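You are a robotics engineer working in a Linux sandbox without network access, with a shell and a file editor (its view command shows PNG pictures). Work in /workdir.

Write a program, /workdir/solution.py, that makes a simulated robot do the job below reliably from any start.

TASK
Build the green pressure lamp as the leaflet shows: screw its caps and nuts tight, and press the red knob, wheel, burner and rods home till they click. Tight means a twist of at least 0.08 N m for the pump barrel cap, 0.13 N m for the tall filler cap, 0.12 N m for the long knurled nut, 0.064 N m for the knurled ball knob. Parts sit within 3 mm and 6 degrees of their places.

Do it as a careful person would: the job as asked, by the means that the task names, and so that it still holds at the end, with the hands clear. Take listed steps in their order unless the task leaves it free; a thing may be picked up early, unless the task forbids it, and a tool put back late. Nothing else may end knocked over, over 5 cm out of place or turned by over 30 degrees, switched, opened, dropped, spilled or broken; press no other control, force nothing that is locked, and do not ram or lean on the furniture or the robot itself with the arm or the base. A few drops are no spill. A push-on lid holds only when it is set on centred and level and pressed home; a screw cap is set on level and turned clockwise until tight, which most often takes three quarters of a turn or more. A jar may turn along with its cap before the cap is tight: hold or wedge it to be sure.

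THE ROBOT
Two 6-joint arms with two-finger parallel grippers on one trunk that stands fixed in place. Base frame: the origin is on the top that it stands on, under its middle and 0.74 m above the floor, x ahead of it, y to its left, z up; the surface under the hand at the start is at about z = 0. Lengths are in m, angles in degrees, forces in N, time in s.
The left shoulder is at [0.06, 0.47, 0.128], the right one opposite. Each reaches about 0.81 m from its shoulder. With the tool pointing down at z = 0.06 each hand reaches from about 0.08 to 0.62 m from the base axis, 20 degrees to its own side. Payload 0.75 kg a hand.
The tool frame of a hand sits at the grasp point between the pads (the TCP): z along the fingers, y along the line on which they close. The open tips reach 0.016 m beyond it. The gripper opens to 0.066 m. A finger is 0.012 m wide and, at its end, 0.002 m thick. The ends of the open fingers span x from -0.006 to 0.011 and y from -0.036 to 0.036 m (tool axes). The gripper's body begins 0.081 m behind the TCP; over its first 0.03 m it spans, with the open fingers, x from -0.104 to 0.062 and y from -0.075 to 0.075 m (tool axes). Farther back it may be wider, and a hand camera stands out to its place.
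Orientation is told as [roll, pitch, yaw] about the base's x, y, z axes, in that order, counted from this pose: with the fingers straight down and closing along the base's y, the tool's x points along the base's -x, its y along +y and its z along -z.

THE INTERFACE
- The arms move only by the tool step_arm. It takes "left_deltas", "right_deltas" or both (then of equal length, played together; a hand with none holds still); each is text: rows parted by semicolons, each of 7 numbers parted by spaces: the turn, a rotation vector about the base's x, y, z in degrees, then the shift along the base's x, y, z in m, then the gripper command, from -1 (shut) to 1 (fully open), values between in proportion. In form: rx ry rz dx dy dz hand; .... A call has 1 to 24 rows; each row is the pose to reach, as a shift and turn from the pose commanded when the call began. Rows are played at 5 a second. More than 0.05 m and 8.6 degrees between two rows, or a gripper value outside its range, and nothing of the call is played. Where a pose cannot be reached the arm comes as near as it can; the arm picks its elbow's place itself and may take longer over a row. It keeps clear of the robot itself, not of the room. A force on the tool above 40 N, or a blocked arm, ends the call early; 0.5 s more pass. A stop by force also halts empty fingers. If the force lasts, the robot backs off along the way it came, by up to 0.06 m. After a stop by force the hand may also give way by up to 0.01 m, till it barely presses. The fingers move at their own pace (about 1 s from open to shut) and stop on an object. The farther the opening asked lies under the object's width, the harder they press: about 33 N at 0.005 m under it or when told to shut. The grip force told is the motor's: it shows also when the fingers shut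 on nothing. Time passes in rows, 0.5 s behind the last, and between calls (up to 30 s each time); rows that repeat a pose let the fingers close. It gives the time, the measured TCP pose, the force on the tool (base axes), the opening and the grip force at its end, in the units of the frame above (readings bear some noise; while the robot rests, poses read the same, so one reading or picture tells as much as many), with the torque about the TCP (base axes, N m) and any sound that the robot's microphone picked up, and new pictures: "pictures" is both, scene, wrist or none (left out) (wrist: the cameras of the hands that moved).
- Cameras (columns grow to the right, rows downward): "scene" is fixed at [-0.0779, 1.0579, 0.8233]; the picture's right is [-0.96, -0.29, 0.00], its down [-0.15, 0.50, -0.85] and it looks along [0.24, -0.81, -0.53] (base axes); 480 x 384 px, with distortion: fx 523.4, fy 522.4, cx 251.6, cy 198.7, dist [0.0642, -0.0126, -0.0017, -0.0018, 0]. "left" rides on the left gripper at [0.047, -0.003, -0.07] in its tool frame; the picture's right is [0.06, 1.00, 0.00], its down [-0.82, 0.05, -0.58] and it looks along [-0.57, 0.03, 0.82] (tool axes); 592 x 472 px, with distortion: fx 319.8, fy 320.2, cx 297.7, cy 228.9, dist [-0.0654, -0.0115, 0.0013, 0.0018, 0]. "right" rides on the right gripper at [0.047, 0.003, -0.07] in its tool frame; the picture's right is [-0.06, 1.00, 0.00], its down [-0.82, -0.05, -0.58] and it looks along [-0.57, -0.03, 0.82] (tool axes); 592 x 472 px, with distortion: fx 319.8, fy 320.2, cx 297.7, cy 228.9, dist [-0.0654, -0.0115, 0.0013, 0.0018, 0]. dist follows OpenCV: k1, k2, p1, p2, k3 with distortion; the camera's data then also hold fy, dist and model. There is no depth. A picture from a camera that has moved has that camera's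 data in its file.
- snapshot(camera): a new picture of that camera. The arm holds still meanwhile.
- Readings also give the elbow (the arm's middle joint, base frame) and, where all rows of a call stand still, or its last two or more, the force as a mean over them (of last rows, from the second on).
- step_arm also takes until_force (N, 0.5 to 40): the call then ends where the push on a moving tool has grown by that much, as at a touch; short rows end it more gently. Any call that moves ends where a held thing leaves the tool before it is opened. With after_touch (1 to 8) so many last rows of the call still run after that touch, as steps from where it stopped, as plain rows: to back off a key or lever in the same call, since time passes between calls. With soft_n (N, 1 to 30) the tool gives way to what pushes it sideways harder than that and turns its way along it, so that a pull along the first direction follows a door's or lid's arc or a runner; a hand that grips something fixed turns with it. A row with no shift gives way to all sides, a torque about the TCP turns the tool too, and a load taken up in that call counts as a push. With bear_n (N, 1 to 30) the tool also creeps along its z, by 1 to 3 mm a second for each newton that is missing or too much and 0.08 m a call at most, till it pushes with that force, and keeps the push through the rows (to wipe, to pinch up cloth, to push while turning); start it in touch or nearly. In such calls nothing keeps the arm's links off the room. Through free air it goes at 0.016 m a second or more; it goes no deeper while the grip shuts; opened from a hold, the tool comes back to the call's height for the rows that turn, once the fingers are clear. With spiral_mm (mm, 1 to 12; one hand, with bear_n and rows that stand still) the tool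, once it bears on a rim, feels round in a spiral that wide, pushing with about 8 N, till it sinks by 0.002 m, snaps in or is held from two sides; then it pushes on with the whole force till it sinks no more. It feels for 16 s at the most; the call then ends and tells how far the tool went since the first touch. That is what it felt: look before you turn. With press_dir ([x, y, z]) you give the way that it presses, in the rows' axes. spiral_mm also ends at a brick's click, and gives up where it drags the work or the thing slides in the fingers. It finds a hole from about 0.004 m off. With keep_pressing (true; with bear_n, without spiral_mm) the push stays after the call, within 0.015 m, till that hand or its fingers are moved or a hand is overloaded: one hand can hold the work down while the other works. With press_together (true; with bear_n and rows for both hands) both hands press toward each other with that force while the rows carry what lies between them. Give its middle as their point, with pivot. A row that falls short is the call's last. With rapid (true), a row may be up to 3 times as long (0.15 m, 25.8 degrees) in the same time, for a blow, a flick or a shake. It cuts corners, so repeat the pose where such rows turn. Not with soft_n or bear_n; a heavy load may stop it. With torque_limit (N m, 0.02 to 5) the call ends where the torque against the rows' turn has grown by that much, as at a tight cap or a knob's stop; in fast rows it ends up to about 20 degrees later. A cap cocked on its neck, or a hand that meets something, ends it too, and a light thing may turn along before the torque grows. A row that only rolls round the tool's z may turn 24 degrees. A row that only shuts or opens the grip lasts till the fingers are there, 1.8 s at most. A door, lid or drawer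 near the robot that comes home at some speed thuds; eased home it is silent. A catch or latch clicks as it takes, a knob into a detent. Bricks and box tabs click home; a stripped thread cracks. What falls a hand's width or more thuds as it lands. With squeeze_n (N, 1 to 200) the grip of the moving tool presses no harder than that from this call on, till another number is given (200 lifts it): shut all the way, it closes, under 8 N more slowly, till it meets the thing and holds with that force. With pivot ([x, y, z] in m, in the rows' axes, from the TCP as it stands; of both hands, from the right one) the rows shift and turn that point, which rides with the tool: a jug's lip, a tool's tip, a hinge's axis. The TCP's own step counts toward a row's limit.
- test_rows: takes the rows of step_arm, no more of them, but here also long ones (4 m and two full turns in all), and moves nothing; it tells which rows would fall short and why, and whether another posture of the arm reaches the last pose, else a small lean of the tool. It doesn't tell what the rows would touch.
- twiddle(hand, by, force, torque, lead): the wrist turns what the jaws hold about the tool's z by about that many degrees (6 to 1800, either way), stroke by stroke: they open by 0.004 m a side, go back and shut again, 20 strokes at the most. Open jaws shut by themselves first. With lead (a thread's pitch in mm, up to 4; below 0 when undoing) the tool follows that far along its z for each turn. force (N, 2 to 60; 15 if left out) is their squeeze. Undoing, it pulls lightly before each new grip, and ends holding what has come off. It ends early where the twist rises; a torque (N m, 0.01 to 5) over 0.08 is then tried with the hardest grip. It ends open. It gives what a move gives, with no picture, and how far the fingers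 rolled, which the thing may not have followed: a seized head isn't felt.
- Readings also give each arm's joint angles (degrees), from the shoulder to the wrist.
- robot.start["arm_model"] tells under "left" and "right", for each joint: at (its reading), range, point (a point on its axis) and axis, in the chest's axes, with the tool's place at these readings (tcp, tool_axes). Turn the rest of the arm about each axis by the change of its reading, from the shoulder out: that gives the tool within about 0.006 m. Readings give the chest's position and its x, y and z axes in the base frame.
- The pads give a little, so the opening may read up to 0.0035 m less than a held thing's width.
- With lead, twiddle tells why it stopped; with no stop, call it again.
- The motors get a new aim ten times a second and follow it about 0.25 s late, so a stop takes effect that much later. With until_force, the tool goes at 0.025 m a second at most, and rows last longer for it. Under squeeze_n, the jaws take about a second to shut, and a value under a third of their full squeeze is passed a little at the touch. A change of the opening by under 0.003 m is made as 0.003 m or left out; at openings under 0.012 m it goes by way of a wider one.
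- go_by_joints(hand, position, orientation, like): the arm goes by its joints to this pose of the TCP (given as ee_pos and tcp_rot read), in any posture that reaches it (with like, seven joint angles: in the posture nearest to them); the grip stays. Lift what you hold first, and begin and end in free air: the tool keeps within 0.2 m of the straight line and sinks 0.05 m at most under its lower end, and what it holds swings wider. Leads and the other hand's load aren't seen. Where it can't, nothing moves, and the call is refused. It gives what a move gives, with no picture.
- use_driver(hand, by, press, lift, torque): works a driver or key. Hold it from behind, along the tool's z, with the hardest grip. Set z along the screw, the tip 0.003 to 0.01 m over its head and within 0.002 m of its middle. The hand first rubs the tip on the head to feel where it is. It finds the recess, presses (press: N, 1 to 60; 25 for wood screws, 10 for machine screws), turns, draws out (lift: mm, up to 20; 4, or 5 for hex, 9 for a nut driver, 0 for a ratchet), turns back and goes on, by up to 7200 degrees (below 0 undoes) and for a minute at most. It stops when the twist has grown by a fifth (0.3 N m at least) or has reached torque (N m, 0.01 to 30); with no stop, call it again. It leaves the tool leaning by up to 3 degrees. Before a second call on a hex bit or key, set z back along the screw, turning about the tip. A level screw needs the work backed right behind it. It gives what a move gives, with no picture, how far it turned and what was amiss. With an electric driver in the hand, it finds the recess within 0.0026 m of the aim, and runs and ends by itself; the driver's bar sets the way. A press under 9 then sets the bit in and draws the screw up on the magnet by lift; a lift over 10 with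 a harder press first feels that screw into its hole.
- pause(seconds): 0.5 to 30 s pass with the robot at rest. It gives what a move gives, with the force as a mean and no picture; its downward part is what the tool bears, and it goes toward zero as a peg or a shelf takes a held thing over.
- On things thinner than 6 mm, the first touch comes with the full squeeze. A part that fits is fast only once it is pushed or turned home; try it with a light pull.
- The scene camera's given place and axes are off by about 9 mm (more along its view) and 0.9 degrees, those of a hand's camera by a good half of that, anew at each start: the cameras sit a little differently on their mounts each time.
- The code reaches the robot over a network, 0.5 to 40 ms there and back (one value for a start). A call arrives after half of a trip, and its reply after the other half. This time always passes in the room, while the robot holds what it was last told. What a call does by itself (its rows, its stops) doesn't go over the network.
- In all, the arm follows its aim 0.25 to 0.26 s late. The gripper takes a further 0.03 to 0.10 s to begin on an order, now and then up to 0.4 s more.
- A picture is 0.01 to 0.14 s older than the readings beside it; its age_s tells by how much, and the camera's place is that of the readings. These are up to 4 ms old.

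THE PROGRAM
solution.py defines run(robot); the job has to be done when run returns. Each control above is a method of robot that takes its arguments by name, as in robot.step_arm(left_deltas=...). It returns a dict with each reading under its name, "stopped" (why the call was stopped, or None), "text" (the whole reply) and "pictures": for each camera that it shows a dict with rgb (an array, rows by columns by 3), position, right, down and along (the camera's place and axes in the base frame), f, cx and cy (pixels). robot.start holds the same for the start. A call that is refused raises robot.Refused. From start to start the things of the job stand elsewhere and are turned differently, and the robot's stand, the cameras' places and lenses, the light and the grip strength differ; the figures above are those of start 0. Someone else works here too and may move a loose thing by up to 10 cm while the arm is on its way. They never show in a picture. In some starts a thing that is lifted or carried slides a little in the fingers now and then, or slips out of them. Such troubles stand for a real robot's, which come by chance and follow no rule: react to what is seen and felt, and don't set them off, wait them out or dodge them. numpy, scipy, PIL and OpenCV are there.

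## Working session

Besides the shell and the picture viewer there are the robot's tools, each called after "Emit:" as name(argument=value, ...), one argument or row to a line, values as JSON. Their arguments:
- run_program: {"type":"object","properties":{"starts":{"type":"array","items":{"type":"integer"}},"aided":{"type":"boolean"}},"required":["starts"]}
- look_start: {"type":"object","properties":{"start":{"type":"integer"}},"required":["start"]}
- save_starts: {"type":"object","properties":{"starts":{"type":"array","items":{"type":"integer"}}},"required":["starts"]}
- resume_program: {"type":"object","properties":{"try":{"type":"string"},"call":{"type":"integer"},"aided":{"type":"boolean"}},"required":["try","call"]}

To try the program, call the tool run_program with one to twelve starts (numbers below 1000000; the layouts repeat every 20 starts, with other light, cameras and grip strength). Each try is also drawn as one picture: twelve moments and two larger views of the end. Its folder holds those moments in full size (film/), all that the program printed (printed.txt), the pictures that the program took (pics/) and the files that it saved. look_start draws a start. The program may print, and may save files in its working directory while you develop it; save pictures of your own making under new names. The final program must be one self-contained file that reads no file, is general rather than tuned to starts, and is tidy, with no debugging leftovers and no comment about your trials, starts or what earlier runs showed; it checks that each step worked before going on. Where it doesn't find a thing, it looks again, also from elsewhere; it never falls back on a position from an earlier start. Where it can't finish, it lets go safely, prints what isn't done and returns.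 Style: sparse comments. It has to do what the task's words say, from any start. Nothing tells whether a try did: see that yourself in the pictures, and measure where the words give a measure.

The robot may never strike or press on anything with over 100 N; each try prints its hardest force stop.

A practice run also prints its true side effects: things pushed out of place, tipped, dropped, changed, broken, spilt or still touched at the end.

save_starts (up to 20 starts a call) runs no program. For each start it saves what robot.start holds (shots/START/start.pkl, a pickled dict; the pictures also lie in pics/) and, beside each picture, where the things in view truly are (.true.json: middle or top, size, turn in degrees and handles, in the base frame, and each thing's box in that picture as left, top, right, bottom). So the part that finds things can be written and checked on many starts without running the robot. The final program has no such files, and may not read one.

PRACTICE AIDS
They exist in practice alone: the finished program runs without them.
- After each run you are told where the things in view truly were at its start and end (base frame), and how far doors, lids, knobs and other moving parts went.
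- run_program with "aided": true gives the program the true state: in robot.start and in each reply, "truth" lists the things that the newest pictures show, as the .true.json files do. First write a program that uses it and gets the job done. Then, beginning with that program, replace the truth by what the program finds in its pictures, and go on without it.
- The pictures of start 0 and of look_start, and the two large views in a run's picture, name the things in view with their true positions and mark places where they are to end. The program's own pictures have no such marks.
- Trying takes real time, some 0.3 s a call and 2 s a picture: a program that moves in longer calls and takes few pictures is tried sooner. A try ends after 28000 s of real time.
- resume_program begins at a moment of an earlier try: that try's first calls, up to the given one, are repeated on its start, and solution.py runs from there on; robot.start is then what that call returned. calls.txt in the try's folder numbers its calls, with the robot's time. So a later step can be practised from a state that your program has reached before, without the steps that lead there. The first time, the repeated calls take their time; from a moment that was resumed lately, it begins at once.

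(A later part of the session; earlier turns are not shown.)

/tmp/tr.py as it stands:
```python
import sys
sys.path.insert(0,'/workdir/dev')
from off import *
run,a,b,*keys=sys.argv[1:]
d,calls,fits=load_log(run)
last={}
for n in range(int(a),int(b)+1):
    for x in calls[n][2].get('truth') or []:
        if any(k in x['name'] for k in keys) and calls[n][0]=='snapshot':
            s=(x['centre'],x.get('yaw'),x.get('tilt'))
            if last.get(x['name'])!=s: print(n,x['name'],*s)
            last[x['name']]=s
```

Emit:
run_program(
  starts=[111,114,115,118,119,121,122,123,124,126,129,136],
  aided=true,
)

```text
start 111: the program ran to its end; ended at 2335 s after 2319 calls; force stops 0; side effects: none; picture: runs/020_start111/film.png
truly, at the start (base frame, m): leather-cupped plunger middle [0.3, -0.345, 0.045], turned -90.0 degrees; fuel strainer middle [0.325, -0.42, 0.023], turned 14.0 degrees; perforated collar middle [0.255, 0.125, 0.035], turned -90.0 degrees; burner plate middle [0.42, 0.145, 0.029], turned -90.0 degrees; brass heat baffle middle [0.255, 0.232, 0.027], turned -90.0 degrees; straight generator middle [0.3, -0.285, 0.057], turned -90.0 degrees; clean glass globe middle [0.415, -0.222, 0.062], turned 180.0 degrees; frame top ring middle [0.42, 0.3, 0.027], turned -90.0 degrees; green enamel hood middle [0.455, -0.375, 0.039], turned -31.0 degrees; pump barrel cap middle [0.259, -0.308, 0.019], turned -18.0 degrees; red pump knob middle [0.337, -0.343, 0.02], turned -20.0 degrees; tall filler cap middle [0.225, -0.262, 0.023], turned -90.0 degrees; black valve handwheel middle [0.209, -0.428, 0.019], turned -123.0 degrees; long knurled nut middle [0.102, -0.231, 0.01], turned -24.0 degrees; twin-mantle burner middle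 [0.292, -0.2, 0.094], turned -90.0 degrees; frame rod middle [0.215, 0.31, 0.059], turned -90.0 degrees
truly, at the end (base frame, m): perforated collar middle [0.31, -0.033, 0.099], turned -29.0 degrees; burner plate middle [0.309, -0.033, 0.128], turned -106.0 degrees; brass heat baffle middle [0.31, -0.033, 0.13], turned -107.0 degrees; clean glass globe middle [0.31, -0.034, 0.175], turned 170.0 degrees; frame top ring middle [0.309, -0.034, 0.215], turned 164.0 degrees; green enamel hood middle [0.309, -0.033, 0.244], turned 103.0 degrees; pump barrel cap middle [0.293, -0.089, 0.087], turned -130.0 degrees; red pump knob middle [0.293, -0.089, 0.106], turned -64.0 degrees; black valve handwheel middle [0.254, -0.017, 0.095], turned 171.0 degrees; long knurled nut middle [0.284, -0.025, 0.142], turned -160.0 degrees; twin-mantle burner middle [0.297, -0.03, 0.204], turned -105.0 degrees; frame rod middle [0.28, 0.019, 0.172], turned -47.0 degrees; frame rod middle [0.361, -0.005, 0.172], turned -32.0 degrees; frame rod middle [0.257, -0.062, 0.172], turned -17.0 degrees; frame rod middle [0.338, -0.085, 0.172], turned -48.0 degrees; knurled ball knob middle [0.309, -0.033, 0.283], turned -28.0 degrees
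wheel: the wheel is not where it was

start 114: the program ran to its end; ended at 2317 s after 2337 calls; force stops 0; side effects: none; picture: runs/020_start114/film.png
truly, at the start (base frame, m): leather-cupped plunger middle [0.35, -0.395, 0.045], turned -90.0 degrees; fuel strainer middle [0.35, -0.455, 0.025], turned -90.0 degrees; perforated collar middle [0.293, 0.068, 0.035], turned -162.0 degrees; burner plate middle [0.47, 0.095, 0.029], turned -90.0 degrees; brass heat baffle middle [0.305, 0.182, 0.027], turned -90.0 degrees; straight generator middle [0.35, -0.335, 0.057], turned -90.0 degrees; clean glass globe middle [0.502, -0.273, 0.062], turned 149.0 degrees; frame top ring middle [0.47, 0.25, 0.027], turned -90.0 degrees; green enamel hood middle [0.451, -0.436, 0.039], turned 171.0 degrees; pump barrel cap middle [0.275, -0.363, 0.019], turned -90.0 degrees; red pump knob middle [0.356, -0.305, 0.02], turned 75.0 degrees; tall filler cap middle [0.275, -0.312, 0.023], turned -90.0 degrees; black valve handwheel middle [0.297, -0.462, 0.019], turned 28.0 degrees; long knurled nut middle [0.191, -0.27, 0.011], turned 119.0 degrees; twin-mantle burner middle [0.319, -0.229, 0.032], turned 106.0 degrees; frame rod middle [0.265, 0.26, 0.059], turned -90.0 degrees
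truly, at the end (base frame, m): perforated collar middle [0.363, -0.075, 0.099], turned -170.0 degrees; burner plate middle [0.363, -0.075, 0.128], turned -100.0 degrees; brass heat baffle middle [0.363, -0.075, 0.13], turned -101.0 degrees; clean glass globe middle [0.364, -0.075, 0.175], turned -168.0 degrees; frame top ring middle [0.363, -0.075, 0.215], turned 170.0 degrees; green enamel hood middle [0.364, -0.075, 0.244], turned 126.0 degrees; pump barrel cap middle [0.352, -0.132, 0.087], turned -141.0 degrees; red pump knob middle [0.352, -0.132, 0.106], turned -103.0 degrees; tall filler cap middle [0.373, -0.018, 0.092], turned -170.0 degrees; black valve handwheel middle [0.305, -0.065, 0.095], turned 53.0 degrees; long knurled nut middle [0.336, -0.07, 0.142], turned -119.0 degrees; twin-mantle burner middle [0.349, -0.073, 0.204], turned -99.0 degrees; frame rod middle [0.328, -0.027, 0.172], turned -25.0 degrees; frame rod middle [0.411, -0.041, 0.172], turned -40.0 degrees; frame rod middle [0.314, -0.11, 0.172], turned 36.0 degrees; frame rod middle [0.397, -0.124, 0.172], turned -25.0 degrees

start 115: the program ran to its end; ended at 2491 s after 2422 calls; force stops 0; side effects: none; picture: runs/020_start115/film.png
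truly, at the start (base frame, m): leather-cupped plunger middle [0.3, -0.345, 0.045], turned -90.0 degrees; fuel strainer middle [0.264, -0.409, 0.023], turned -114.0 degrees; perforated collar middle [0.255, 0.125, 0.035], turned -90.0 degrees; burner plate middle [0.42, 0.145, 0.029], turned -90.0 degrees; brass heat baffle middle [0.255, 0.232, 0.027], turned -90.0 degrees; straight generator middle [0.3, -0.285, 0.057], turned -90.0 degrees; clean glass globe middle [0.43, -0.2, 0.062], turned -90.0 degrees; frame top ring middle [0.42, 0.3, 0.027], turned -90.0 degrees; green enamel hood middle [0.42, -0.396, 0.039], turned 166.0 degrees; pump barrel cap middle [0.338, -0.269, 0.019], turned -97.0 degrees; red pump knob middle [0.225, -0.364, 0.02], turned -90.0 degrees; tall filler cap middle [0.225, -0.262, 0.023], turned -90.0 degrees; black valve handwheel middle [0.226, -0.326, 0.019], turned 91.0 degrees; long knurled nut middle [0.141, -0.238, 0.011], turned 171.0 degrees; twin-mantle burner middle [0.292, -0.2, 0.094], turned -90.0 degrees; frame rod middle [0.248, 0.355, 0.059], turned -90.0 degrees
truly, at the end (base frame, m): perforated collar middle [0.304, -0.03, 0.099], turned -9.0 degrees; burner plate middle [0.304, -0.03, 0.128], turned -84.0 degrees; brass heat baffle middle [0.303, -0.03, 0.13], turned -84.0 degrees; clean glass globe middle [0.305, -0.031, 0.175], turned -123.0 degrees; frame top ring middle [0.305, -0.03, 0.215], turned 96.0 degrees; green enamel hood middle [0.304, -0.03, 0.244], turned 144.0 degrees; pump barrel cap middle [0.31, -0.087, 0.087], turned -65.0 degrees; red pump knob middle [0.31, -0.087, 0.106], turned 143.0 degrees; tall filler cap middle [0.296, 0.028, 0.092], turned -92.0 degrees; black valve handwheel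 middle [0.245, -0.037, 0.095], turned 103.0 degrees; long knurled nut middle [0.276, -0.033, 0.142], turned -112.0 degrees; twin-mantle burner middle [0.29, -0.031, 0.204], turned -86.0 degrees; frame rod middle [0.257, 0.007, 0.172], turned -53.0 degrees; frame rod middle [0.341, 0.016, 0.172], turned -23.0 degrees; frame rod middle [0.266, -0.076, 0.172], turned 19.0 degrees; frame rod middle [0.35, -0.068, 0.172], turned -44.0 degrees
nut: the nut is not where it was

start 118: the program ran to its end; ended at 2462 s after 2438 calls; force stops 0; side effects: none; picture: runs/020_start118/film.png
truly, at the start (base frame, m): leather-cupped plunger middle [0.3, -0.345, 0.045], turned -90.0 degrees; fuel strainer middle [0.345, -0.277, 0.023], turned 177.0 degrees; perforated collar middle [0.248, 0.115, 0.035], turned 0.0 degrees; burner plate middle [0.42, 0.145, 0.029], turned -90.0 degrees; brass heat baffle middle [0.255, 0.232, 0.027], turned -90.0 degrees; straight generator middle [0.3, -0.285, 0.057], turned -90.0 degrees; clean glass globe middle [0.43, -0.2, 0.062], turned -90.0 degrees; frame top ring middle [0.42, 0.3, 0.027], turned -90.0 degrees; green enamel hood middle [0.432, -0.389, 0.039], turned -86.0 degrees; pump barrel cap middle [0.225, -0.343, 0.019], turned -33.0 degrees; red pump knob middle [0.272, -0.42, 0.02], turned 98.0 degrees; tall filler cap middle [0.222, -0.279, 0.023], turned -15.0 degrees; black valve handwheel middle [0.225, -0.415, 0.019], turned -90.0 degrees; long knurled nut middle [0.134, -0.305, 0.011], turned -94.0 degrees; twin-mantle burner middle [0.28, -0.174, 0.032], turned 130.0 degrees; frame rod middle [0.215, 0.31, 0.059], turned -90.0 degrees
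truly, at the end (base frame, m): perforated collar middle [0.311, -0.026, 0.099], turned 73.0 degrees; burner plate middle [0.311, -0.026, 0.128], turned -93.0 degrees; brass heat baffle middle [0.311, -0.026, 0.13], turned -94.0 degrees; straight generator middle [0.285, -0.024, 0.169], turned -144.0 degrees; clean glass globe middle [0.312, -0.025, 0.175], turned -134.0 degrees; frame top ring middle [0.31, -0.027, 0.215], turned 176.0 degrees; green enamel hood middle [0.312, -0.025, 0.244], turned 61.0 degrees; pump barrel cap middle [0.308, -0.083, 0.087], turned -53.0 degrees; red pump knob middle [0.308, -0.084, 0.106], turned 20.0 degrees; tall filler cap middle [0.315, 0.032, 0.092], turned 145.0 degrees; black valve handwheel middle [0.253, -0.022, 0.095], turned -94.0 degrees; long knurled nut middle [0.284, -0.024, 0.142], turned 85.0 degrees; twin-mantle burner middle [0.298, -0.024, 0.204], turned -96.0 degrees; frame rod middle [0.271, 0.018, 0.172], turned -19.0 degrees; frame rod middle [0.355, 0.014, 0.172], turned -19.0 degrees; frame rod middle [0.266, -0.066, 0.172], turned -5.0 degrees
filler cap: the right arm was stopped
nut: the nut is not where it was

start 119: the program ran to its end; ended at 2385 s after 2314 calls; force stops 0; side effects: none; picture: runs/020_start119/film.png
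truly, at the start (base frame, m): leather-cupped plunger middle [0.3, -0.345, 0.045], turned -90.0 degrees; fuel strainer middle [0.326, -0.394, 0.023], turned -117.0 degrees; perforated collar middle [0.197, 0.115, 0.035], turned -85.0 degrees; burner plate middle [0.42, 0.145, 0.029], turned -90.0 degrees; brass heat baffle middle [0.255, 0.232, 0.027], turned -90.0 degrees; straight generator middle [0.3, -0.285, 0.057], turned -90.0 degrees; clean glass globe middle [0.439, -0.195, 0.062], turned -55.0 degrees; frame top ring middle [0.42, 0.3, 0.027], turned -90.0 degrees; green enamel hood middle [0.456, -0.366, 0.039], turned -69.0 degrees; pump barrel cap middle [0.337, -0.321, 0.019], turned 1.0 degrees; red pump knob middle [0.263, -0.325, 0.02], turned 64.0 degrees; tall filler cap middle [0.225, -0.262, 0.023], turned -90.0 degrees; black valve handwheel middle [0.225, -0.415, 0.019], turned -90.0 degrees; long knurled nut middle [0.143, -0.323, 0.01], turned -160.0 degrees; twin-mantle burner middle [0.313, -0.225, 0.033], turned -91.0 degrees; frame rod middle [0.215, 0.31, 0.059], turned -90.0 degrees
truly, at the end (base frame, m): perforated collar middle [0.308, -0.032, 0.099], turned -16.0 degrees; burner plate middle [0.308, -0.032, 0.128], turned -112.0 degrees; brass heat baffle middle [0.307, -0.031, 0.13], turned -112.0 degrees; clean glass globe middle [0.309, -0.033, 0.175], turned -77.0 degrees; frame top ring middle [0.308, -0.032, 0.215], turned 157.0 degrees; green enamel hood middle [0.308, -0.032, 0.244], turned -91.0 degrees; pump barrel cap middle [0.285, -0.085, 0.087], turned -94.0 degrees; red pump knob middle [0.285, -0.086, 0.106], turned -78.0 degrees; tall filler cap middle [0.329, 0.022, 0.092], turned 178.0 degrees; black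 valve handwheel middle [0.253, -0.009, 0.095], turned -176.0 degrees; long knurled nut middle [0.282, -0.021, 0.142], turned -2.0 degrees; twin-mantle burner middle [0.295, -0.026, 0.204], turned -114.0 degrees; frame rod middle [0.284, 0.023, 0.172], turned -38.0 degrees; frame rod middle [0.362, -0.009, 0.172], turned -23.0 degrees; frame rod middle [0.253, -0.055, 0.172], turned -8.0 degrees; frame rod middle [0.331, -0.087, 0.172], turned -69.0 degrees

start 121: the program ran to its end; ended at 2815 s after 2835 calls; force stops 0; side effects: none; picture: runs/020_start121/film.png
truly, at the start (base frame, m): leather-cupped plunger middle [0.35, -0.345, 0.045], turned -90.0 degrees; fuel strainer middle [0.35, -0.405, 0.025], turned -90.0 degrees; perforated collar middle [0.305, 0.125, 0.035], turned -90.0 degrees; burner plate middle [0.47, 0.145, 0.029], turned -90.0 degrees; brass heat baffle middle [0.305, 0.232, 0.027], turned -90.0 degrees; straight generator middle [0.35, -0.285, 0.057], turned -90.0 degrees; clean glass globe middle [0.473, -0.206, 0.062], turned -166.0 degrees; frame top ring middle [0.47, 0.3, 0.027], turned -90.0 degrees; green enamel hood middle [0.471, -0.414, 0.039], turned 93.0 degrees; pump barrel cap middle [0.275, -0.313, 0.019], turned -90.0 degrees; red pump knob middle [0.421, -0.319, 0.02], turned 91.0 degrees; tall filler cap middle [0.275, -0.262, 0.023], turned -90.0 degrees; black valve handwheel middle [0.275, -0.415, 0.019], turned -90.0 degrees; long knurled nut middle [0.179, -0.156, 0.01], turned 109.0 degrees; twin-mantle burner middle [0.342, -0.2, 0.094], turned -90.0 degrees; frame rod middle [0.265, 0.31, 0.059], turned -90.0 degrees
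truly, at the end (base frame, m): perforated collar middle [0.358, -0.032, 0.099], turned -27.0 degrees; burner plate middle [0.358, -0.032, 0.128], turned -87.0 degrees; brass heat baffle middle [0.357, -0.032, 0.13], turned -87.0 degrees; straight generator middle [0.33, -0.033, 0.169], turned -118.0 degrees; clean glass globe middle [0.358, -0.033, 0.175], turned -102.0 degrees; frame top ring middle [0.357, -0.033, 0.215], turned -177.0 degrees; green enamel hood middle [0.358, -0.032, 0.244], turned -130.0 degrees; pump barrel cap middle [0.359, -0.09, 0.087], turned -106.0 degrees; red pump knob middle [0.359, -0.09, 0.106], turned 93.0 degrees; tall filler cap middle [0.355, 0.026, 0.092], turned -9.0 degrees; black valve handwheel middle [0.299, -0.034, 0.095], turned 125.0 degrees; long knurled nut middle [0.33, -0.033, 0.142], turned 134.0 degrees; twin-mantle burner middle [0.344, -0.032, 0.204], turned -90.0 degrees; frame rod middle [0.313, 0.008, 0.172], turned -27.0 degrees; frame rod middle [0.397, 0.013, 0.172], turned -11.0 degrees; frame rod middle [0.318, -0.076, 0.172], turned 14.0 degrees
wheel: the wheel is not where it was

start 122: the program ran to its end; ended at 2716 s after 2760 calls; force stops 0; side effects: none; picture: runs/020_start122/film.png
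truly, at the start (base frame, m): leather-cupped plunger middle [0.35, -0.345, 0.045], turned -90.0 degrees; fuel strainer middle [0.372, -0.381, 0.023], turned 123.0 degrees; perforated collar middle [0.305, 0.125, 0.035], turned -90.0 degrees; burner plate middle [0.47, 0.145, 0.029], turned -90.0 degrees; brass heat baffle middle [0.305, 0.232, 0.027], turned -90.0 degrees; straight generator middle [0.35, -0.285, 0.057], turned -90.0 degrees; clean glass globe middle [0.48, -0.2, 0.062], turned -90.0 degrees; frame top ring middle [0.47, 0.3, 0.027], turned -90.0 degrees; green enamel hood middle [0.52, -0.361, 0.039], turned -81.0 degrees; pump barrel cap middle [0.407, -0.287, 0.019], turned -80.0 degrees; red pump knob middle [0.275, -0.364, 0.02], turned -90.0 degrees; tall filler cap middle [0.289, -0.268, 0.023], turned -95.0 degrees; black valve handwheel middle [0.275, -0.415, 0.019], turned -90.0 degrees; long knurled nut middle [0.193, -0.188, 0.011], turned 12.0 degrees; twin-mantle burner middle [0.317, -0.148, 0.032], turned 88.0 degrees; frame rod middle [0.265, 0.31, 0.059], turned -90.0 degrees
truly, at the end (base frame, m): perforated collar middle [0.36, -0.027, 0.099], turned -23.0 degrees; burner plate middle [0.36, -0.027, 0.128], turned -100.0 degrees; brass heat baffle middle [0.36, -0.027, 0.13], turned -100.0 degrees; straight generator middle [0.334, -0.022, 0.169], turned -147.0 degrees; clean glass globe middle [0.361, -0.027, 0.175], turned -22.0 degrees; frame top ring middle [0.361, -0.026, 0.215], turned 170.0 degrees; green enamel hood middle [0.361, -0.027, 0.244], turned -95.0 degrees; pump barrel cap middle [0.35, -0.084, 0.087], turned -57.0 degrees; red pump knob middle [0.35, -0.084, 0.106], turned -141.0 degrees; black valve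 handwheel middle [0.304, -0.016, 0.095], turned 84.0 degrees; long knurled nut middle [0.334, -0.022, 0.142], turned -147.0 degrees; twin-mantle burner middle [0.348, -0.024, 0.204], turned -103.0 degrees; frame rod middle [0.327, 0.023, 0.172], turned -26.0 degrees; frame rod middle [0.409, 0.007, 0.172], turned -11.0 degrees; frame rod middle [0.311, -0.06, 0.172], turned 6.0 degrees; frame rod middle [0.394, -0.076, 0.172], turned 11.0 degrees

start 123: the program ran to its end; ended at 2500 s after 2397 calls; force stops 0; side effects: none; picture: runs/020_start123/film.png
truly, at the start (base frame, m): leather-cupped plunger middle [0.3, -0.345, 0.045], turned -90.0 degrees; fuel strainer middle [0.342, -0.364, 0.023], turned 93.0 degrees; perforated collar middle [0.227, 0.125, 0.035], turned 1.0 degrees; burner plate middle [0.42, 0.145, 0.029], turned -90.0 degrees; brass heat baffle middle [0.255, 0.232, 0.027], turned -90.0 degrees; straight generator middle [0.3, -0.285, 0.057], turned -90.0 degrees; clean glass globe middle [0.461, -0.076, 0.062], turned 14.0 degrees; frame top ring middle [0.42, 0.3, 0.027], turned -90.0 degrees; green enamel hood middle [0.459, -0.369, 0.039], turned 20.0 degrees; pump barrel cap middle [0.225, -0.313, 0.019], turned -90.0 degrees; red pump knob middle [0.225, -0.364, 0.02], turned -90.0 degrees; tall filler cap middle [0.225, -0.262, 0.023], turned -90.0 degrees; black valve handwheel middle [0.247, -0.415, 0.019], turned 28.0 degrees; long knurled nut middle [0.127, -0.26, 0.011], turned 41.0 degrees; twin-mantle burner middle [0.29, -0.166, 0.032], turned 67.0 degrees; frame rod middle [0.215, 0.31, 0.059], turned -90.0 degrees
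truly, at the end (base frame, m): perforated collar middle [0.31, -0.026, 0.099], turned 75.0 degrees; burner plate middle [0.31, -0.027, 0.128], turned -92.0 degrees; brass heat baffle middle [0.31, -0.027, 0.13], turned -93.0 degrees; clean glass globe middle [0.31, -0.027, 0.175], turned -29.0 degrees; frame top ring middle [0.31, -0.027, 0.215], turned 177.0 degrees; green enamel hood middle [0.311, -0.027, 0.244], turned 3.0 degrees; pump barrel cap middle [0.307, -0.084, 0.087], turned 130.0 degrees; red pump knob middle [0.307, -0.085, 0.106], turned -139.0 degrees; tall filler cap middle [0.312, 0.031, 0.092], turned -163.0 degrees; black valve handwheel middle [0.252, -0.024, 0.095], turned -3.0 degrees; long knurled nut middle [0.283, -0.025, 0.142], turned -117.0 degrees; twin-mantle burner middle [0.296, -0.026, 0.204], turned -93.0 degrees; frame rod middle [0.27, 0.016, 0.172], turned -17.0 degrees; frame rod middle [0.354, 0.013, 0.172], turned -17.0 degrees; frame rod middle [0.351, -0.071, 0.172], turned 119.0 degrees; knurled ball knob middle [0.309, -0.027, 0.283], turned -14.0 degrees

start 124: the program ran to its end; ended at 1550 s after 1693 calls; force stops 0; side effects: none; picture: runs/020_start124/film.png
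truly, at the start (base frame, m): leather-cupped plunger middle [0.35, -0.395, 0.045], turned -90.0 degrees; fuel strainer middle [0.382, -0.301, 0.023], turned 48.0 degrees; perforated collar middle [0.25, 0.07, 0.035], turned -153.0 degrees; burner plate middle [0.47, 0.095, 0.029], turned -90.0 degrees; brass heat baffle middle [0.305, 0.182, 0.027], turned -90.0 degrees; straight generator middle [0.35, -0.335, 0.057], turned -90.0 degrees; clean glass globe middle [0.48, -0.25, 0.062], turned -90.0 degrees; frame top ring middle [0.47, 0.25, 0.027], turned -90.0 degrees; green enamel hood middle [0.5, -0.405, 0.039], turned -94.0 degrees; pump barrel cap middle [0.275, -0.363, 0.019], turned -90.0 degrees; red pump knob middle [0.275, -0.414, 0.02], turned -90.0 degrees; tall filler cap middle [0.311, -0.308, 0.023], turned -176.0 degrees; black valve handwheel middle [0.275, -0.465, 0.019], turned -90.0 degrees; long knurled nut middle [0.241, -0.114, 0.022], turned 142.0 degrees; twin-mantle burner middle [0.359, -0.215, 0.034], turned 115.0 degrees; frame rod middle [0.265, 0.26, 0.059], turned -90.0 degrees
truly, at the end (base frame, m): perforated collar middle [0.361, -0.084, 0.099], turned 171.0 degrees; burner plate middle [0.361, -0.084, 0.128], turned -94.0 degrees; brass heat baffle middle [0.36, -0.085, 0.13], turned -96.0 degrees; straight generator middle [0.334, -0.082, 0.169], turned -140.0 degrees; clean glass globe middle [0.48, -0.25, 0.062], turned -90.0 degrees; frame top ring middle [0.47, 0.25, 0.027], turned -90.0 degrees; green enamel hood middle [0.5, -0.405, 0.039], turned -94.0 degrees; pump barrel cap middle [0.355, -0.142, 0.087], turned 99.0 degrees; red pump knob middle [0.355, -0.142, 0.106], turned -122.0 degrees; tall filler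 cap middle [0.367, -0.027, 0.092], turned -56.0 degrees; black valve handwheel middle [0.303, -0.078, 0.095], turned -97.0 degrees; long knurled nut middle [0.334, -0.082, 0.142], turned -103.0 degrees; twin-mantle burner middle [0.347, -0.083, 0.204], turned -97.0 degrees; frame rod middle [0.401, -0.129, 0.173], turned -99.0 degrees; knurled ball knob middle [0.199, -0.208, 0.012], turned -130.0 degrees; green t-shirt middle [0.46, 0.466, 0.035], its own corners (two of the hem, then the upper outer ends) [[0.465, 0.547, 0.002], [0.483, 0.471, 0.001], [0.362, 0.45, 0.001], [0.533, 0.527, 0.003]], the middle of its top edge [0.407, 0.374, 0.002], 17% lying open

start 126: the program ran to its end; ended at 2710 s after 2865 calls; force stops 0; side effects: none; picture: runs/020_start126/film.png
truly, at the start (base frame, m): leather-cupped plunger middle [0.35, -0.345, 0.045], turned -90.0 degrees; fuel strainer middle [0.316, -0.334, 0.023], turned -81.0 degrees; perforated collar middle [0.26, 0.127, 0.035], turned 23.0 degrees; burner plate middle [0.47, 0.145, 0.029], turned -90.0 degrees; brass heat baffle middle [0.305, 0.232, 0.027], turned -90.0 degrees; straight generator middle [0.35, -0.285, 0.057], turned -90.0 degrees; clean glass globe middle [0.504, -0.192, 0.062], turned 9.0 degrees; frame top ring middle [0.47, 0.3, 0.027], turned -90.0 degrees; green enamel hood middle [0.47, -0.355, 0.039], turned -90.0 degrees; pump barrel cap middle [0.275, -0.313, 0.019], turned -90.0 degrees; red pump knob middle [0.275, -0.364, 0.02], turned -90.0 degrees; tall filler cap middle [0.275, -0.262, 0.023], turned -90.0 degrees; black valve handwheel middle [0.286, -0.418, 0.019], turned -123.0 degrees; long knurled nut middle [0.176, -0.284, 0.011], turned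 -22.0 degrees; twin-mantle burner middle [0.31, -0.201, 0.032], turned -175.0 degrees; frame rod middle [0.265, 0.31, 0.059], turned -90.0 degrees
truly, at the end (base frame, m): perforated collar middle [0.363, -0.025, 0.099], turned 103.0 degrees; burner plate middle [0.363, -0.025, 0.128], turned -100.0 degrees; brass heat baffle middle [0.363, -0.025, 0.13], turned -101.0 degrees; straight generator middle [0.336, -0.02, 0.169], turned -131.0 degrees; clean glass globe middle [0.363, -0.026, 0.175], turned 77.0 degrees; frame top ring middle [0.363, -0.026, 0.215], turned 171.0 degrees; green enamel hood middle [0.363, -0.025, 0.244], turned -115.0 degrees; pump barrel cap middle [0.352, -0.082, 0.087], turned -158.0 degrees; red pump knob middle [0.352, -0.082, 0.106], turned -162.0 degrees; tall filler cap middle [0.373, 0.032, 0.092], turned 41.0 degrees; black valve handwheel middle [0.306, -0.014, 0.095], turned 138.0 degrees; long knurled nut middle [0.336, -0.02, 0.142], turned 42.0 degrees; twin-mantle burner middle [0.35, -0.022, 0.204], turned -103.0 degrees; frame rod middle [0.329, 0.023, 0.172], turned -26.0 degrees; frame rod middle [0.412, 0.009, 0.172], turned -27.0 degrees; frame rod middle [0.315, -0.06, 0.172], turned 4.0 degrees

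start 129: the program ran to its end; ended at 2956 s after 2940 calls; force stops 0; side effects: none; picture: runs/020_start129/film.png
truly, at the start (base frame, m): leather-cupped plunger middle [0.3, -0.345, 0.045], turned -90.0 degrees; fuel strainer middle [0.236, -0.368, 0.023], turned 166.0 degrees; perforated collar middle [0.255, 0.125, 0.035], turned -90.0 degrees; burner plate middle [0.42, 0.145, 0.029], turned -90.0 degrees; brass heat baffle middle [0.255, 0.232, 0.027], turned -90.0 degrees; straight generator middle [0.3, -0.285, 0.057], turned -90.0 degrees; clean glass globe middle [0.4, -0.204, 0.062], turned 178.0 degrees; frame top ring middle [0.42, 0.3, 0.027], turned -90.0 degrees; green enamel hood middle [0.463, -0.368, 0.039], turned 67.0 degrees; pump barrel cap middle [0.225, -0.313, 0.019], turned -90.0 degrees; red pump knob middle [0.266, -0.31, 0.02], turned 107.0 degrees; tall filler cap middle [0.343, -0.3, 0.023], turned -153.0 degrees; black valve handwheel middle [0.225, -0.415, 0.019], turned -90.0 degrees; long knurled nut middle [0.132, -0.097, 0.011], turned 46.0 degrees; twin-mantle burner middle [0.283, -0.215, 0.032], turned -115.0 degrees; frame rod middle [0.215, 0.31, 0.059], turned -90.0 degrees
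truly, at the end (base frame, m): perforated collar middle [0.305, -0.03, 0.099], turned -10.0 degrees; burner plate middle [0.305, -0.031, 0.128], turned -101.0 degrees; brass heat baffle middle [0.304, -0.031, 0.13], turned -101.0 degrees; clean glass globe middle [0.305, -0.032, 0.175], turned -147.0 degrees; frame top ring middle [0.306, -0.032, 0.215], turned 80.0 degrees; green enamel hood middle [0.305, -0.031, 0.244], turned 55.0 degrees; pump barrel cap middle [0.293, -0.087, 0.087], turned -146.0 degrees; red pump knob middle [0.293, -0.087, 0.106], turned 53.0 degrees; tall filler cap middle [0.316, 0.027, 0.092], turned 141.0 degrees; black valve handwheel middle [0.247, -0.019, 0.095], turned -71.0 degrees; long knurled nut middle [0.278, -0.025, 0.142], turned 173.0 degrees; twin-mantle burner middle [0.291, -0.027, 0.204], turned -103.0 degrees; frame rod middle [0.271, 0.018, 0.172], turned -28.0 degrees; frame rod middle [0.354, 0.003, 0.172], turned -25.0 degrees; frame rod middle [0.256, -0.065, 0.172], turned -12.0 degrees; frame rod middle [0.338, -0.08, 0.172], turned -56.0 degrees
nut: the nut is not between the fingers
ring: the left arm was stopped
ball: the ball is not tight

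start 136: the program ran to its end; ended at 2393 s after 2349 calls; force stops 0; side effects: none; picture: runs/020_start136/film.png
truly, at the start (base frame, m): leather-cupped plunger middle [0.3, -0.345, 0.045], turned -90.0 degrees; fuel strainer middle [0.275, -0.412, 0.023], turned -124.0 degrees; perforated collar middle [0.255, 0.125, 0.035], turned -90.0 degrees; burner plate middle [0.42, 0.145, 0.029], turned -90.0 degrees; brass heat baffle middle [0.255, 0.232, 0.027], turned -90.0 degrees; straight generator middle [0.3, -0.285, 0.057], turned -90.0 degrees; clean glass globe middle [0.447, -0.213, 0.062], turned 158.0 degrees; frame top ring middle [0.42, 0.3, 0.027], turned -90.0 degrees; green enamel hood middle [0.42, -0.355, 0.039], turned -90.0 degrees; pump barrel cap middle [0.225, -0.313, 0.019], turned -90.0 degrees; red pump knob middle [0.225, -0.364, 0.02], turned -90.0 degrees; tall filler cap middle [0.225, -0.262, 0.023], turned -90.0 degrees; black valve handwheel middle [0.218, -0.43, 0.019], turned -2.0 degrees; long knurled nut middle [0.143, -0.173, 0.011], turned 19.0 degrees; twin-mantle burner middle [0.292, -0.2, 0.094], turned -90.0 degrees; frame rod middle [0.215, 0.31, 0.059], turned -90.0 degrees
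truly, at the end (base frame, m): perforated collar middle [0.31, -0.029, 0.099], turned -11.0 degrees; burner plate middle [0.31, -0.028, 0.128], turned -102.0 degrees; brass heat baffle middle [0.309, -0.028, 0.13], turned -103.0 degrees; clean glass globe middle [0.311, -0.028, 0.175], turned 102.0 degrees; frame top ring middle [0.31, -0.029, 0.215], turned 168.0 degrees; green enamel hood middle [0.31, -0.027, 0.244], turned -103.0 degrees; pump barrel cap middle [0.297, -0.084, 0.087], turned -144.0 degrees; red pump knob middle [0.297, -0.084, 0.106], turned -143.0 degrees; black valve handwheel middle [0.253, -0.015, 0.095], turned -30.0 degrees; long knurled nut middle [0.283, -0.022, 0.142], turned -78.0 degrees; twin-mantle burner middle [0.296, -0.025, 0.204], turned -103.0 degrees; frame rod middle [0.36, 0.004, 0.172], turned -27.0 degrees; frame rod middle [0.26, -0.06, 0.172], turned -11.0 degrees; frame rod middle [0.342, -0.078, 0.172], turned -76.0 degrees; knurled ball knob middle [0.309, -0.028, 0.283], turned 68.0 degrees; green t-shirt middle [0.41, 0.516, 0.035], its own corners (two of the hem, then the upper outer ends) [[0.414, 0.597, 0.002], [0.433, 0.521, 0.001], [0.311, 0.5, 0.001], [0.483, 0.577, 0.003]], the middle of its top edge [0.357, 0.424, 0.002], 17% lying open
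filler cap: the filler cap is not where it was
```

```bash
cd /workdir; for s in 111 114 115 118 119 121 122 123 124 126 129 136; do echo "== $s: $(grep -c RESULT runs/020_start$s/out.txt) $(grep 'RESULT ball' runs/020_start$s/out.txt | cut -c1-90)"; grep "TROUBLE\|REVIEW\|Traceback\|astray" runs/020_start$s/out.txt | cut -c1-130; done; tail -25 runs/020_start124/out.txt | cut -c1-200
```

```text
== 111: 20 2314/2319 RESULT ball True 573s (-0.2 0.8 259.8|2.3 0.2 -59.1) []
390/383 TROUBLE the wheel is not where it was 
606/596    astray [ 1.95 -1.89 -0.  ]
663/668 REVIEW filler cap (2.8 1.0 12.3|-0.0 0.1 -4.8) (2.8 1.0 12.3|-0.0 0.1 -4.8)
1152/1139    astray [ 0.89 -2.7   0.  ]
1566/1508 REVIEW rod 4 (0.5 -3.5 12.3|-0.0 0.1 -15.9) (0.4 -3.6 12.3|-0.0 0.1 -16.0)
1820/1746 REVIEW hood (0.3 -3.8 12.3|-0.0 0.1 -16.0) (0.2 -3.9 12.3|-0.0 0.1 -16.0)
== 114: 20 2332/2302 RESULT ball True 571s (-0.4 -0.3 259.6|-2.4 0.2 -87.7) []
575/548    astray [1.26 3.17 0.  ]
592/563    astray [1.75 2.45 0.  ]
1029/961    astray [-0.29 -2.71  0.  ]
== 115: 20 2418/2479 RESULT ball True 621s (-0.3 0.2 259.7|3.0 0.6 -104.7) []
621/634 REVIEW filler cap (2.1 4.0 12.2|-0.0 0.1 0.3) (2.2 3.9 12.2|-0.0 0.1 0.4)
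879/863 TROUBLE the nut is not where it was 
1632/1600 REVIEW rod 4 (-7.2 -0.1 12.3|-0.0 0.1 6.7) (-7.2 -0.2 12.3|-0.0 0.1 6.7)
1908/1858 REVIEW hood (-7.0 -0.1 12.3|-0.0 0.1 6.7) (-7.2 -0.1 12.3|-0.0 0.1 6.7)
== 118: 20 2434/2451 RESULT ball True 629s (-0.5 0.8 259.8|2.7 0.4 -90.0) []
485/478 TROUBLE the right arm was stopped 
651/654    astray [-2.89  1.37  0.  ]
923/924 TROUBLE the nut is not where it was 
2021/2002    astray [-2.01 -2.14  0.  ]
== 119: 20 2309/2369 RESULT ball True 623s (-0.9 -0.4 259.7|0.2 1.6 -0.8) []
564/556    astray [-1.39  2.16 -0.  ]
634/638 REVIEW filler cap (-0.3 3.6 12.2|-0.1 0.1 -7.6) (-0.2 3.6 12.2|-0.1 0.1 -7.6)
1553/1498 REVIEW rod 4 (-2.3 -2.4 12.2|-0.0 0.1 -21.7) (-2.3 -2.5 12.2|-0.0 0.1 -21.7)
1821/1746 REVIEW hood (-2.0 -2.4 12.2|-0.0 0.1 -21.4) (-2.2 -2.5 12.2|-0.0 0.1 -21.7)
== 121: 20 2831/2804 RESULT ball True 976s (-0.8 -0.3 259.7|-1.6 -0.3 -30.2) []
391/395 TROUBLE the wheel is not where it was 
612/618    astray [ 2.94  0.31 -0.  ]
641/646    astray [ 3.34 -0.88  0.  ]
674/687 REVIEW filler cap (2.8 5.3 12.3|0.0 0.1 2.4) (2.9 5.3 12.3|0.0 0.1 2.4)
1630/1566 REVIEW rod 4 (-3.1 -1.0 12.3|0.0 0.1 4.1) (-3.1 -1.2 12.3|0.0 0.1 4.1)
1895/1828 REVIEW hood (-3.0 -1.3 12.3|0.0 0.1 4.1) (-3.0 -1.4 12.3|0.0 0.1 4.2)
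== 122: 20 2756/2705 RESULT ball True 921s (-0.4 0.4 259.7|-1.5 -1.6 -75.0) []
2240/2229    astray [ 2.19  2.04 -0.  ]
== 123: 20 2393/2488 RESULT ball True 648s (-0.6 1.0 259.9|0.8 0.3 -31.1) []
655/678 REVIEW filler cap (2.3 3.5 12.3|-0.0 0.1 -0.0) (2.2 3.6 12.3|-0.0 0.1 -0.0)
1594/1593 REVIEW rod 4 (-0.1 1.5 12.3|-0.0 0.1 -1.7) (-0.2 1.4 12.3|-0.0 0.1 -1.7)
1853/1840 REVIEW hood (0.0 1.6 12.3|-0.0 0.1 -2.0) (-0.1 1.5 12.3|-0.0 0.1 -2.0)
== 124: 13 
== 126: 20 2861/2698 RESULT ball True 918s (-1.1 0.5 259.5|1.0 2.2 -59.5) []
602/574    astray [ 2.69 -0.4   0.  ]
1027/956    astray [-0.47  3.09  0.  ]
1104/1047    astray [ 2.61 -1.47  0.  ]
1127/1075    astray [3.52 0.22 0.  ]
1185/1123    astray [ 6.77 -1.53  0.  ]
2018/1896    astray [ 2.37  2.1  -0.  ]
2208/2099    astray [-2.31 -1.74 -0.  ]
== 129: 20 2936/2946 RESULT ball True 1039s (-0.5 0.6 259.6|-0.1 0.9 -74.8) []
614/603    astray [ 0.03  3.97 -0.  ]
659/654 REVIEW filler cap (1.8 1.5 12.3|-0.0 0.2 -9.8) (1.8 1.5 12.3|-0.0 0.2 -9.8)
1174/1155 TROUBLE the nut is not between the fingers 
1649/1592 REVIEW rod 4 (-7.0 -0.0 12.3|-0.0 0.1 -8.0) (-6.9 -0.3 12.3|-0.0 0.1 -8.0)
1770/1719 TROUBLE the left arm was stopped 
1941/1907 REVIEW hood (-6.7 -0.0 12.3|-0.0 0.1 -8.0) (-7.0 -0.1 12.3|-0.0 0.1 -8.2)
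2824/2844 TROUBLE the ball is not tight 
== 136: 20 2344/2377 RESULT ball True 641s (-1.1 -0.1 259.7|-0.2 1.6 -16.0) []
472/474 TROUBLE the filler cap is not where it was 
1672/1530      creep [-0.38 -0.26 -2.73 -0.05  0.31 -0.  ] [ 0.02  0.    0.49  0.   -0.41  0.  ] [ 1. -1.  1. -1. -1.  1.] [7.5 4.9 2.9]
1673/1531      creep [ 0.13  0.15 -0.16  0.    0.25  0.04] None [ 1. -1.  1. -1. -1.  1.] [6.2 5.4 2.1]
1673/1531    gate 0 (40.3 -49.6 137.1|-0.0 -0.1 -20.8) off [-0.13 -0.15  2.16]
1673/1531      creep [ 0.13  0.15 -2.5   0.    0.25 -0.  ] [ 0.01  0.    0.48  0.   -0.54  0.  ] [ 1. -1.  1. -1. -1.  1.] [6.2 5.4 2.1]
1674/1532      creep [ 0.75 -0.09 -2.5  -0.07  0.32 -0.04] [ 0.    0.    0.49 -0.11 -0.62  0.  ] [ 1. -1.  1. -1. -1.  1.] [6.8 5.5 3.2]
1675/1532      creep [ 0.6  -0.2  -6.77 -0.11  0.38 -0.04] [ 0.    0.    1.29 -0.07 -1.43  0.  ] [ 1. -1.  1. -1. -1.  1.] [5.7 4.4 2.7]
1676/1533      creep [ 0.13 -0.26 -2.5  -0.14  0.57 -0.21] [ 0.    0.    0.47 -0.07 -0.49  0.24] [ 1. -1.  1. -1. -1.  1.] [4.6 5.5 1.9]
1677/1534      creep [-0.35 -0.19 -2.5  -0.21  0.65  0.08] [ 0.02  0.    0.45  0.   -0.4   0.  ] [ 1. -1.  1. -1. -1.  1.] [4.8 4.1 1.9]
1678/1535      creep [-0.65 -0.4  -2.5  -0.34  0.79  0.17] [ 0.03  0.    0.44  0.   -0.31  0.  ] [ 1. -1.  1. -1. -1.  1.] [4.1 3.7 5.1]
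1679/1536      creep [-0.83 -0.52 -2.5  -0.58  1.07  0.19] [ 0.03  0.    0.42  0.   -0.25  0.  ] [ 1. -1.  1. -1. -1.  1.] [5.3 4.8 7.3]
1680/1536      creep [-0.69 -0.75 -2.5  -0.92  1.4   0.23] [ 0.    0.    0.42  0.   -0.22  0.  ] [ 1. -1.  1. -1. -1.  1.] [5.8 4.3 7.2]
1681/1537      creep [-0.57 -0.53 -2.5  -0.86  1.53  0.17] [ 0.    0.    0.42  0.   -0.28  0.  ] [ 1. -1.  1. -1. -1.  1.] [4.  3.4 7. ]
1682/1538    down (40.9 -49.1 125.9|1.3 -1.4 -21.0) short -0.3 [6.5 5.3 8.7]
1684/1538   fit l1683 21 0.53 [1076] cam 0.0 
1684/1538   fit r1684 21 0.52 [879] cam 0.0 
1684/1538   fit l1683 ['finger', 'finger'] 0.61 [71] cam 0.0 
1684/1538   fit l1683r1684 ['rod 1'] 0.73 [47, 111] cam 0.0 
1684/1538    observe rod 1 True (40.6 -49.4 125.9|1.0 -1.2 -20.9) local (27.9 0.2 73.9|98.4 -128.8 -18.2)
1689/1541   fit l1688 21 0.54 [1086] cam 0.1 
1689/1541   fit r1689 21 0.57 [978] cam 0.2 
1689/1541   fit l1688r1689 ['rod 1'] 0.68 [97, 120] cam 0.0 
1689/1541    observe rod 1 True (40.5 -49.5 125.9|0.2 -0.0 -20.9) local (44.4 -40.0 113.8|0.2 -0.1 -15.1)
1689/1541 RESULT rod 1 False 307s (44.4 -40.0 113.8|0.2 -0.1 -15.1) []
1689/1541 CHECKPOINT rod 1
1693/1550 END wall 1986 cpu 159
```

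```bash
cd /workdir; R=020 /tmp/seg 124 "rod 1" | grep "plan\|inspect\|down\|local (.*114\.\|local (.*113\.\|press" | cut -c1-170; python /tmp/tr.py 020_start124 1200 1690 "burner plate" | cut -c1-100
```

```text
1285/1235   plan rod 1 left to tank (-42.0 42.0 114.0|0.0 0.0 0.0) cost 2.1 = 0.7 + 1.4 lean 30 turn 270>285 [-57.  23.  66. -16.  63.  28.] total 3.3
1329/1275    down (-37.2 37.5 126.0|-0.5 0.6 8.8) short -0.3 [ 3.9 -7.5 10.7]
1336/1279    observe rod 1 True (-37.4 39.7 126.4|-0.4 -0.1 9.1) local (-42.8 40.3 114.1|-0.4 -0.2 15.1)
1339/1283   inspect rod 1 [0.72 0.56] [118. 107.] [0.47 0.22] best 0.72 lead 0.25 (-38.3 39.5 125.8|-0.9 0.9 9.1)
1342/1286   inspect rod 1 [0.68 0.55] [247. 204.] [0.45 0.19] best 0.68 lead 0.25 (-37.7 40.2 126.3|-0.2 0.0 9.1)
1342/1286   plan rod 1 right to tank (42.0 -42.0 114.0|0.0 0.0 0.0) cost 1.8 = 1.1 + 0.6 lean 20 turn 15>75 [ 39.  10.  83.  15.  69. -32.] total 1.8
1390/1329    down (40.9 -48.3 126.1|1.3 -2.0 54.1) short -0.1 [4.7 3.4 9.8]
1397/1332    observe rod 1 True (40.8 -48.6 126.3|0.2 -0.2 54.4) local (44.3 -39.5 114.1|0.1 -0.3 60.2)
1400/1334   inspect rod 1 [0.7  0.59] [118.  98.] [0.47 0.24] best 0.70 lead 0.23 (41.4 -47.7 126.0|0.6 -1.0 54.4)
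1403/1337   inspect rod 1 [0.66 0.59] [219. 177.] [0.42 0.23] best 0.66 lead 0.20 (40.6 -49.1 125.9|-0.1 -0.0 54.4)
1403/1337   plan rod 1 right to tank (42.0 -42.0 114.0|0.0 0.0 0.0) cost 1.2 = 0.6 + 0.6 lean 20 turn 15>60 [ 42.   9.  84.   9.  66. -14.] total 1.2
1451/1372    down (41.0 -48.9 125.9|0.5 -2.1 39.5) short -0.3 [ 3.9  2.9 10.9]
1458/1376    observe rod 1 True (40.5 -49.2 126.1|0.1 -0.1 39.6) local (44.4 -39.7 114.0|0.1 -0.2 45.4)
1461/1378   inspect rod 1 [0.68 0.6 ] [120.  98.] [0.45 0.24] best 0.68 lead 0.21 (41.4 -47.9 126.0|0.8 -1.0 39.6)
1464/1381   inspect rod 1 [0.65 0.57] [219. 179.] [0.42 0.22] best 0.65 lead 0.20 (40.5 -49.4 125.9|0.0 -0.0 39.6)
1464/1381   plan rod 1 right to tank (42.0 -42.0 114.0|0.0 0.0 0.0) cost 1.2 = 0.6 + 0.6 lean 20 turn 30>60 [ 42.   9.  84.   9.  66. -14.] total 1.2
1510/1414    down (41.0 -49.1 125.9|1.0 -2.2 23.4) short -0.3 [4.3 3.7 8.9]
1517/1418    observe rod 1 True (40.4 -49.4 125.9|0.0 0.1 23.4) local (44.3 -39.7 113.8|0.0 -0.1 29.3)
1520/1420   inspect rod 1 [0.7 0.6] [116.  98.] [0.47 0.25] best 0.70 lead 0.22 (40.1 -49.7 125.2|-0.4 0.7 23.4)
1523/1423   inspect rod 1 [0.65 0.6 ] [219. 181.] [0.42 0.24] best 0.65 lead 0.18 (40.6 -49.1 125.8|0.2 -0.1 23.4)
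1523/1423   plan rod 1 right to tank (42.0 -42.0 114.0|0.0 0.0 0.0) cost 1.2 = 0.6 + 0.6 lean 20 turn 45>60 [ 42.   9.  84.   9.  66. -13.] total 1.2
1568/1457    down (40.8 -49.0 125.7|1.9 -1.6 9.5) short -0.5 [ 5.3  4.2 10.1]
1575/1461    observe rod 1 True (40.7 -49.2 126.0|0.0 0.0 9.6) local (44.4 -39.7 113.8|0.0 -0.1 15.4)
1578/1462   inspect rod 1 [0.67 0.56] [118.  98.] [0.43 0.2 ] best 0.67 lead 0.23 (40.2 -49.8 125.8|-0.2 0.3 9.6)
1581/1465   inspect rod 1 [0.65 0.58] [219. 178.] [0.42 0.22] best 0.65 lead 0.20 (40.8 -48.8 125.9|0.4 -0.1 9.6)
1581/1465   plan rod 1 right to tank (42.0 -42.0 114.0|0.0 0.0 0.0) cost 1.2 = 0.6 + 0.6 lean 20 turn 60>60 [ 42.   9.  84.   9.  66. -14.] total 1.2
1624/1496    down (41.0 -48.7 125.7|1.3 -1.8 -6.3) short -0.5 [3.5 5.1 9.1]
1631/1500    observe rod 1 True (40.7 -49.2 126.0|0.2 -0.1 -6.4) local (44.4 -39.5 113.9|0.3 -0.2 -0.5)
1634/1502   inspect rod 1 [0.71 0.57] [118. 109.] [0.46 0.23] best 0.71 lead 0.23 (40.3 -49.9 125.2|-0.7 0.4 -6.4)
1637/1504   inspect rod 1 [0.69 0.6 ] [219. 180.] [0.46 0.24] best 0.69 lead 0.21 (40.9 -49.2 125.8|0.1 -0.2 -6.4)
1637/1504   plan rod 1 right to tank (42.0 -42.0 114.0|0.0 0.0 0.0) cost 1.2 = 0.6 + 0.6 lean 20 turn 75>60 [ 42.   9.  84.   9.  66. -13.] total 1.2
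1682/1538    down (40.9 -49.1 125.9|1.3 -1.4 -21.0) short -0.3 [6.5 5.3 8.7]
1689/1541    observe rod 1 True (40.5 -49.5 125.9|0.2 -0.0 -20.9) local (44.4 -40.0 113.8|0.2 -0.1 -15.1)
1200 burner plate [0.361, -0.084, 0.128] -94.0 0
```

```bash
cd /workdir; for s in 111 114 115 118 119 121 122 123 126 129 136; do echo "== $s $(R=020 /tmp/seg $s ball | grep 'hold' | awk '{print $3,$5,$7,$11}' | tr '\n' ';') strokes $(R=020 /tmp/seg $s ball | grep -c ' stroke ')"; R=020 /tmp/seg $s ball | grep ' stroke ' | awk '{printf "%s@%s ", $5, substr($8,3,3)}' | tr ' ' '\n' | tail -22 | tr '\n' ' '; echo; done
```

```text
== 111 left 13.6 36 30;right 9.4 20 45; strokes 58
0.00@1.7 0.00@1.6 0.00@1.5 0.00@1.4 0.00@1.3 0.00@1.2 0.00@1.1 0.00@0.9 0.00@0.8 0.00@0.7 0.00@0.6 0.00@0.5 0.00@0.4 0.00@0.3 0.01@0.2 -0.02@0.1 0.01@0.0 0.02@9.8 0.07@9.8 0.06@9.8 0.09@9.7 0.15@9.7 
== 114 left 18.8 40 30;right 10.3 24 45; strokes 55
0.00@1.8 0.00@1.7 0.00@1.5 0.00@1.4 0.00@1.3 0.00@1.2 0.00@1.1 0.00@1.0 0.00@0.9 0.00@0.7 0.00@0.6 0.00@0.5 0.00@0.4 0.00@0.2 0.03@0.1 0.02@0.0 0.01@9.8 0.02@9.7 0.02@9.6 0.09@9.6 0.14@9.6 0.16@9.6 
== 115 left 13.5 36 30;right 9.6 20 45; strokes 57
0.00@1.7 0.00@1.5 0.00@1.5 0.00@1.4 0.00@1.2 0.00@1.2 0.00@1.0 0.00@0.9 0.00@0.8 0.00@0.7 0.00@0.6 0.00@0.5 0.00@0.4 0.00@0.3 0.01@0.2 0.03@0.0 0.05@9.9 0.07@9.9 0.09@9.7 0.11@9.7 0.11@9.7 0.13@9.7 
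== 118 left 13.2 36 30;right 10.5 24 45; strokes 57
0.00@1.7 0.00@1.6 0.00@1.5 0.00@1.4 0.00@1.3 0.00@1.2 0.00@1.1 0.00@0.9 0.00@0.8 0.00@0.7 0.00@0.6 0.00@0.5 0.00@0.4 0.00@0.3 0.02@0.2 0.03@0.1 0.02@0.0 0.01@9.9 0.08@9.8 0.11@9.8 0.12@9.8 0.15@9.8 
== 119 left 13.4 36 30;right 9.8 20 45; strokes 55
0.00@1.7 0.00@1.6 0.00@1.5 0.00@1.4 0.00@1.3 0.00@1.1 0.00@1.0 0.00@0.9 0.00@0.8 0.00@0.7 0.00@0.6 0.00@0.5 0.00@0.3 0.00@0.2 0.07@0.0 0.08@0.0 0.06@9.9 -0.00@9.8 0.03@9.7 0.07@9.7 0.14@9.7 0.23@9.8 
== 121 left 14.6 40 30;right 11.4 28 30; strokes 104
0.06@0.6 0.02@0.6 0.03@0.5 -0.01@0.4 0.01@0.4 0.02@0.3 0.00@0.2 0.02@0.2 0.00@0.1 0.02@0.0 0.02@0.0 -0.00@9.9 0.07@9.8 0.10@9.8 0.10@9.8 0.07@9.8 0.06@9.8 0.07@9.7 0.09@9.7 0.11@9.7 0.12@9.8 0.12@9.8 
== 122 left 14.5 40 30;right 11.5 28 30; strokes 99
0.00@0.9 0.00@0.8 0.06@0.7 0.01@0.7 0.04@0.6 0.02@0.5 0.04@0.5 0.03@0.4 0.07@0.4 0.04@0.3 0.04@0.2 0.02@0.2 0.05@0.1 -0.01@0.0 0.05@0.0 -0.00@9.9 0.04@9.8 0.04@9.8 0.12@9.8 0.09@9.7 0.13@9.7 0.16@9.7 
== 123 left 13.1 36 30;right 10.4 24 45; strokes 61
0.00@1.7 0.00@1.5 0.00@1.5 0.00@1.4 0.00@1.3 0.00@1.1 0.00@1.0 0.00@0.9 0.00@0.9 0.00@0.8 0.00@0.7 0.00@0.6 0.00@0.4 0.00@0.3 0.06@0.2 0.03@0.2 0.05@0.0 0.04@9.9 0.05@9.8 0.12@9.8 0.13@9.8 0.14@9.8 
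== 126 left 14.5 40 30;right 11.7 28 30; strokes 99
0.00@0.7 0.00@0.5 0.05@0.5 0.08@0.5 0.01@0.4 0.05@0.3 0.05@0.2 0.11@0.3 0.05@0.1 0.07@0.1 0.05@0.0 0.04@9.9 0.07@9.9 0.08@9.9 0.08@9.8 0.08@9.8 0.10@9.7 0.05@9.7 0.08@9.6 0.03@9.6 0.12@9.5 0.16@9.5 
== 129 left 13.4 36 30;right 10.1 20 45;left 14.0 36 30;right 10.8 20 45; strokes 86
0.07@9.6 0.09@9.6 0.09@9.7 0.07@9.6 0.05@9.5 0.07@9.5 0.08@9.6 0.07@9.6 0.06@9.6 0.06@9.6 0.10@9.7 0.07@9.6 0.07@9.6 0.04@9.6 0.06@9.6 0.04@9.6 0.09@9.6 0.07@9.6 0.09@9.6 0.10@9.6 0.10@9.7 0.10@9.7 
== 136 left 13.7 36 30;right 10.2 20 45; strokes 57
0.00@1.1 0.00@1.0 0.00@0.9 0.00@0.8 0.00@0.7 0.00@0.6 0.00@0.5 0.00@0.4 0.00@0.3 0.00@0.2 0.06@0.0 0.05@9.9 0.06@9.7 0.05@9.6 0.05@9.5 0.11@9.6 0.10@9.6 0.07@9.6 0.08@9.7 0.10@9.7 0.11@9.7 0.11@9.7 
```

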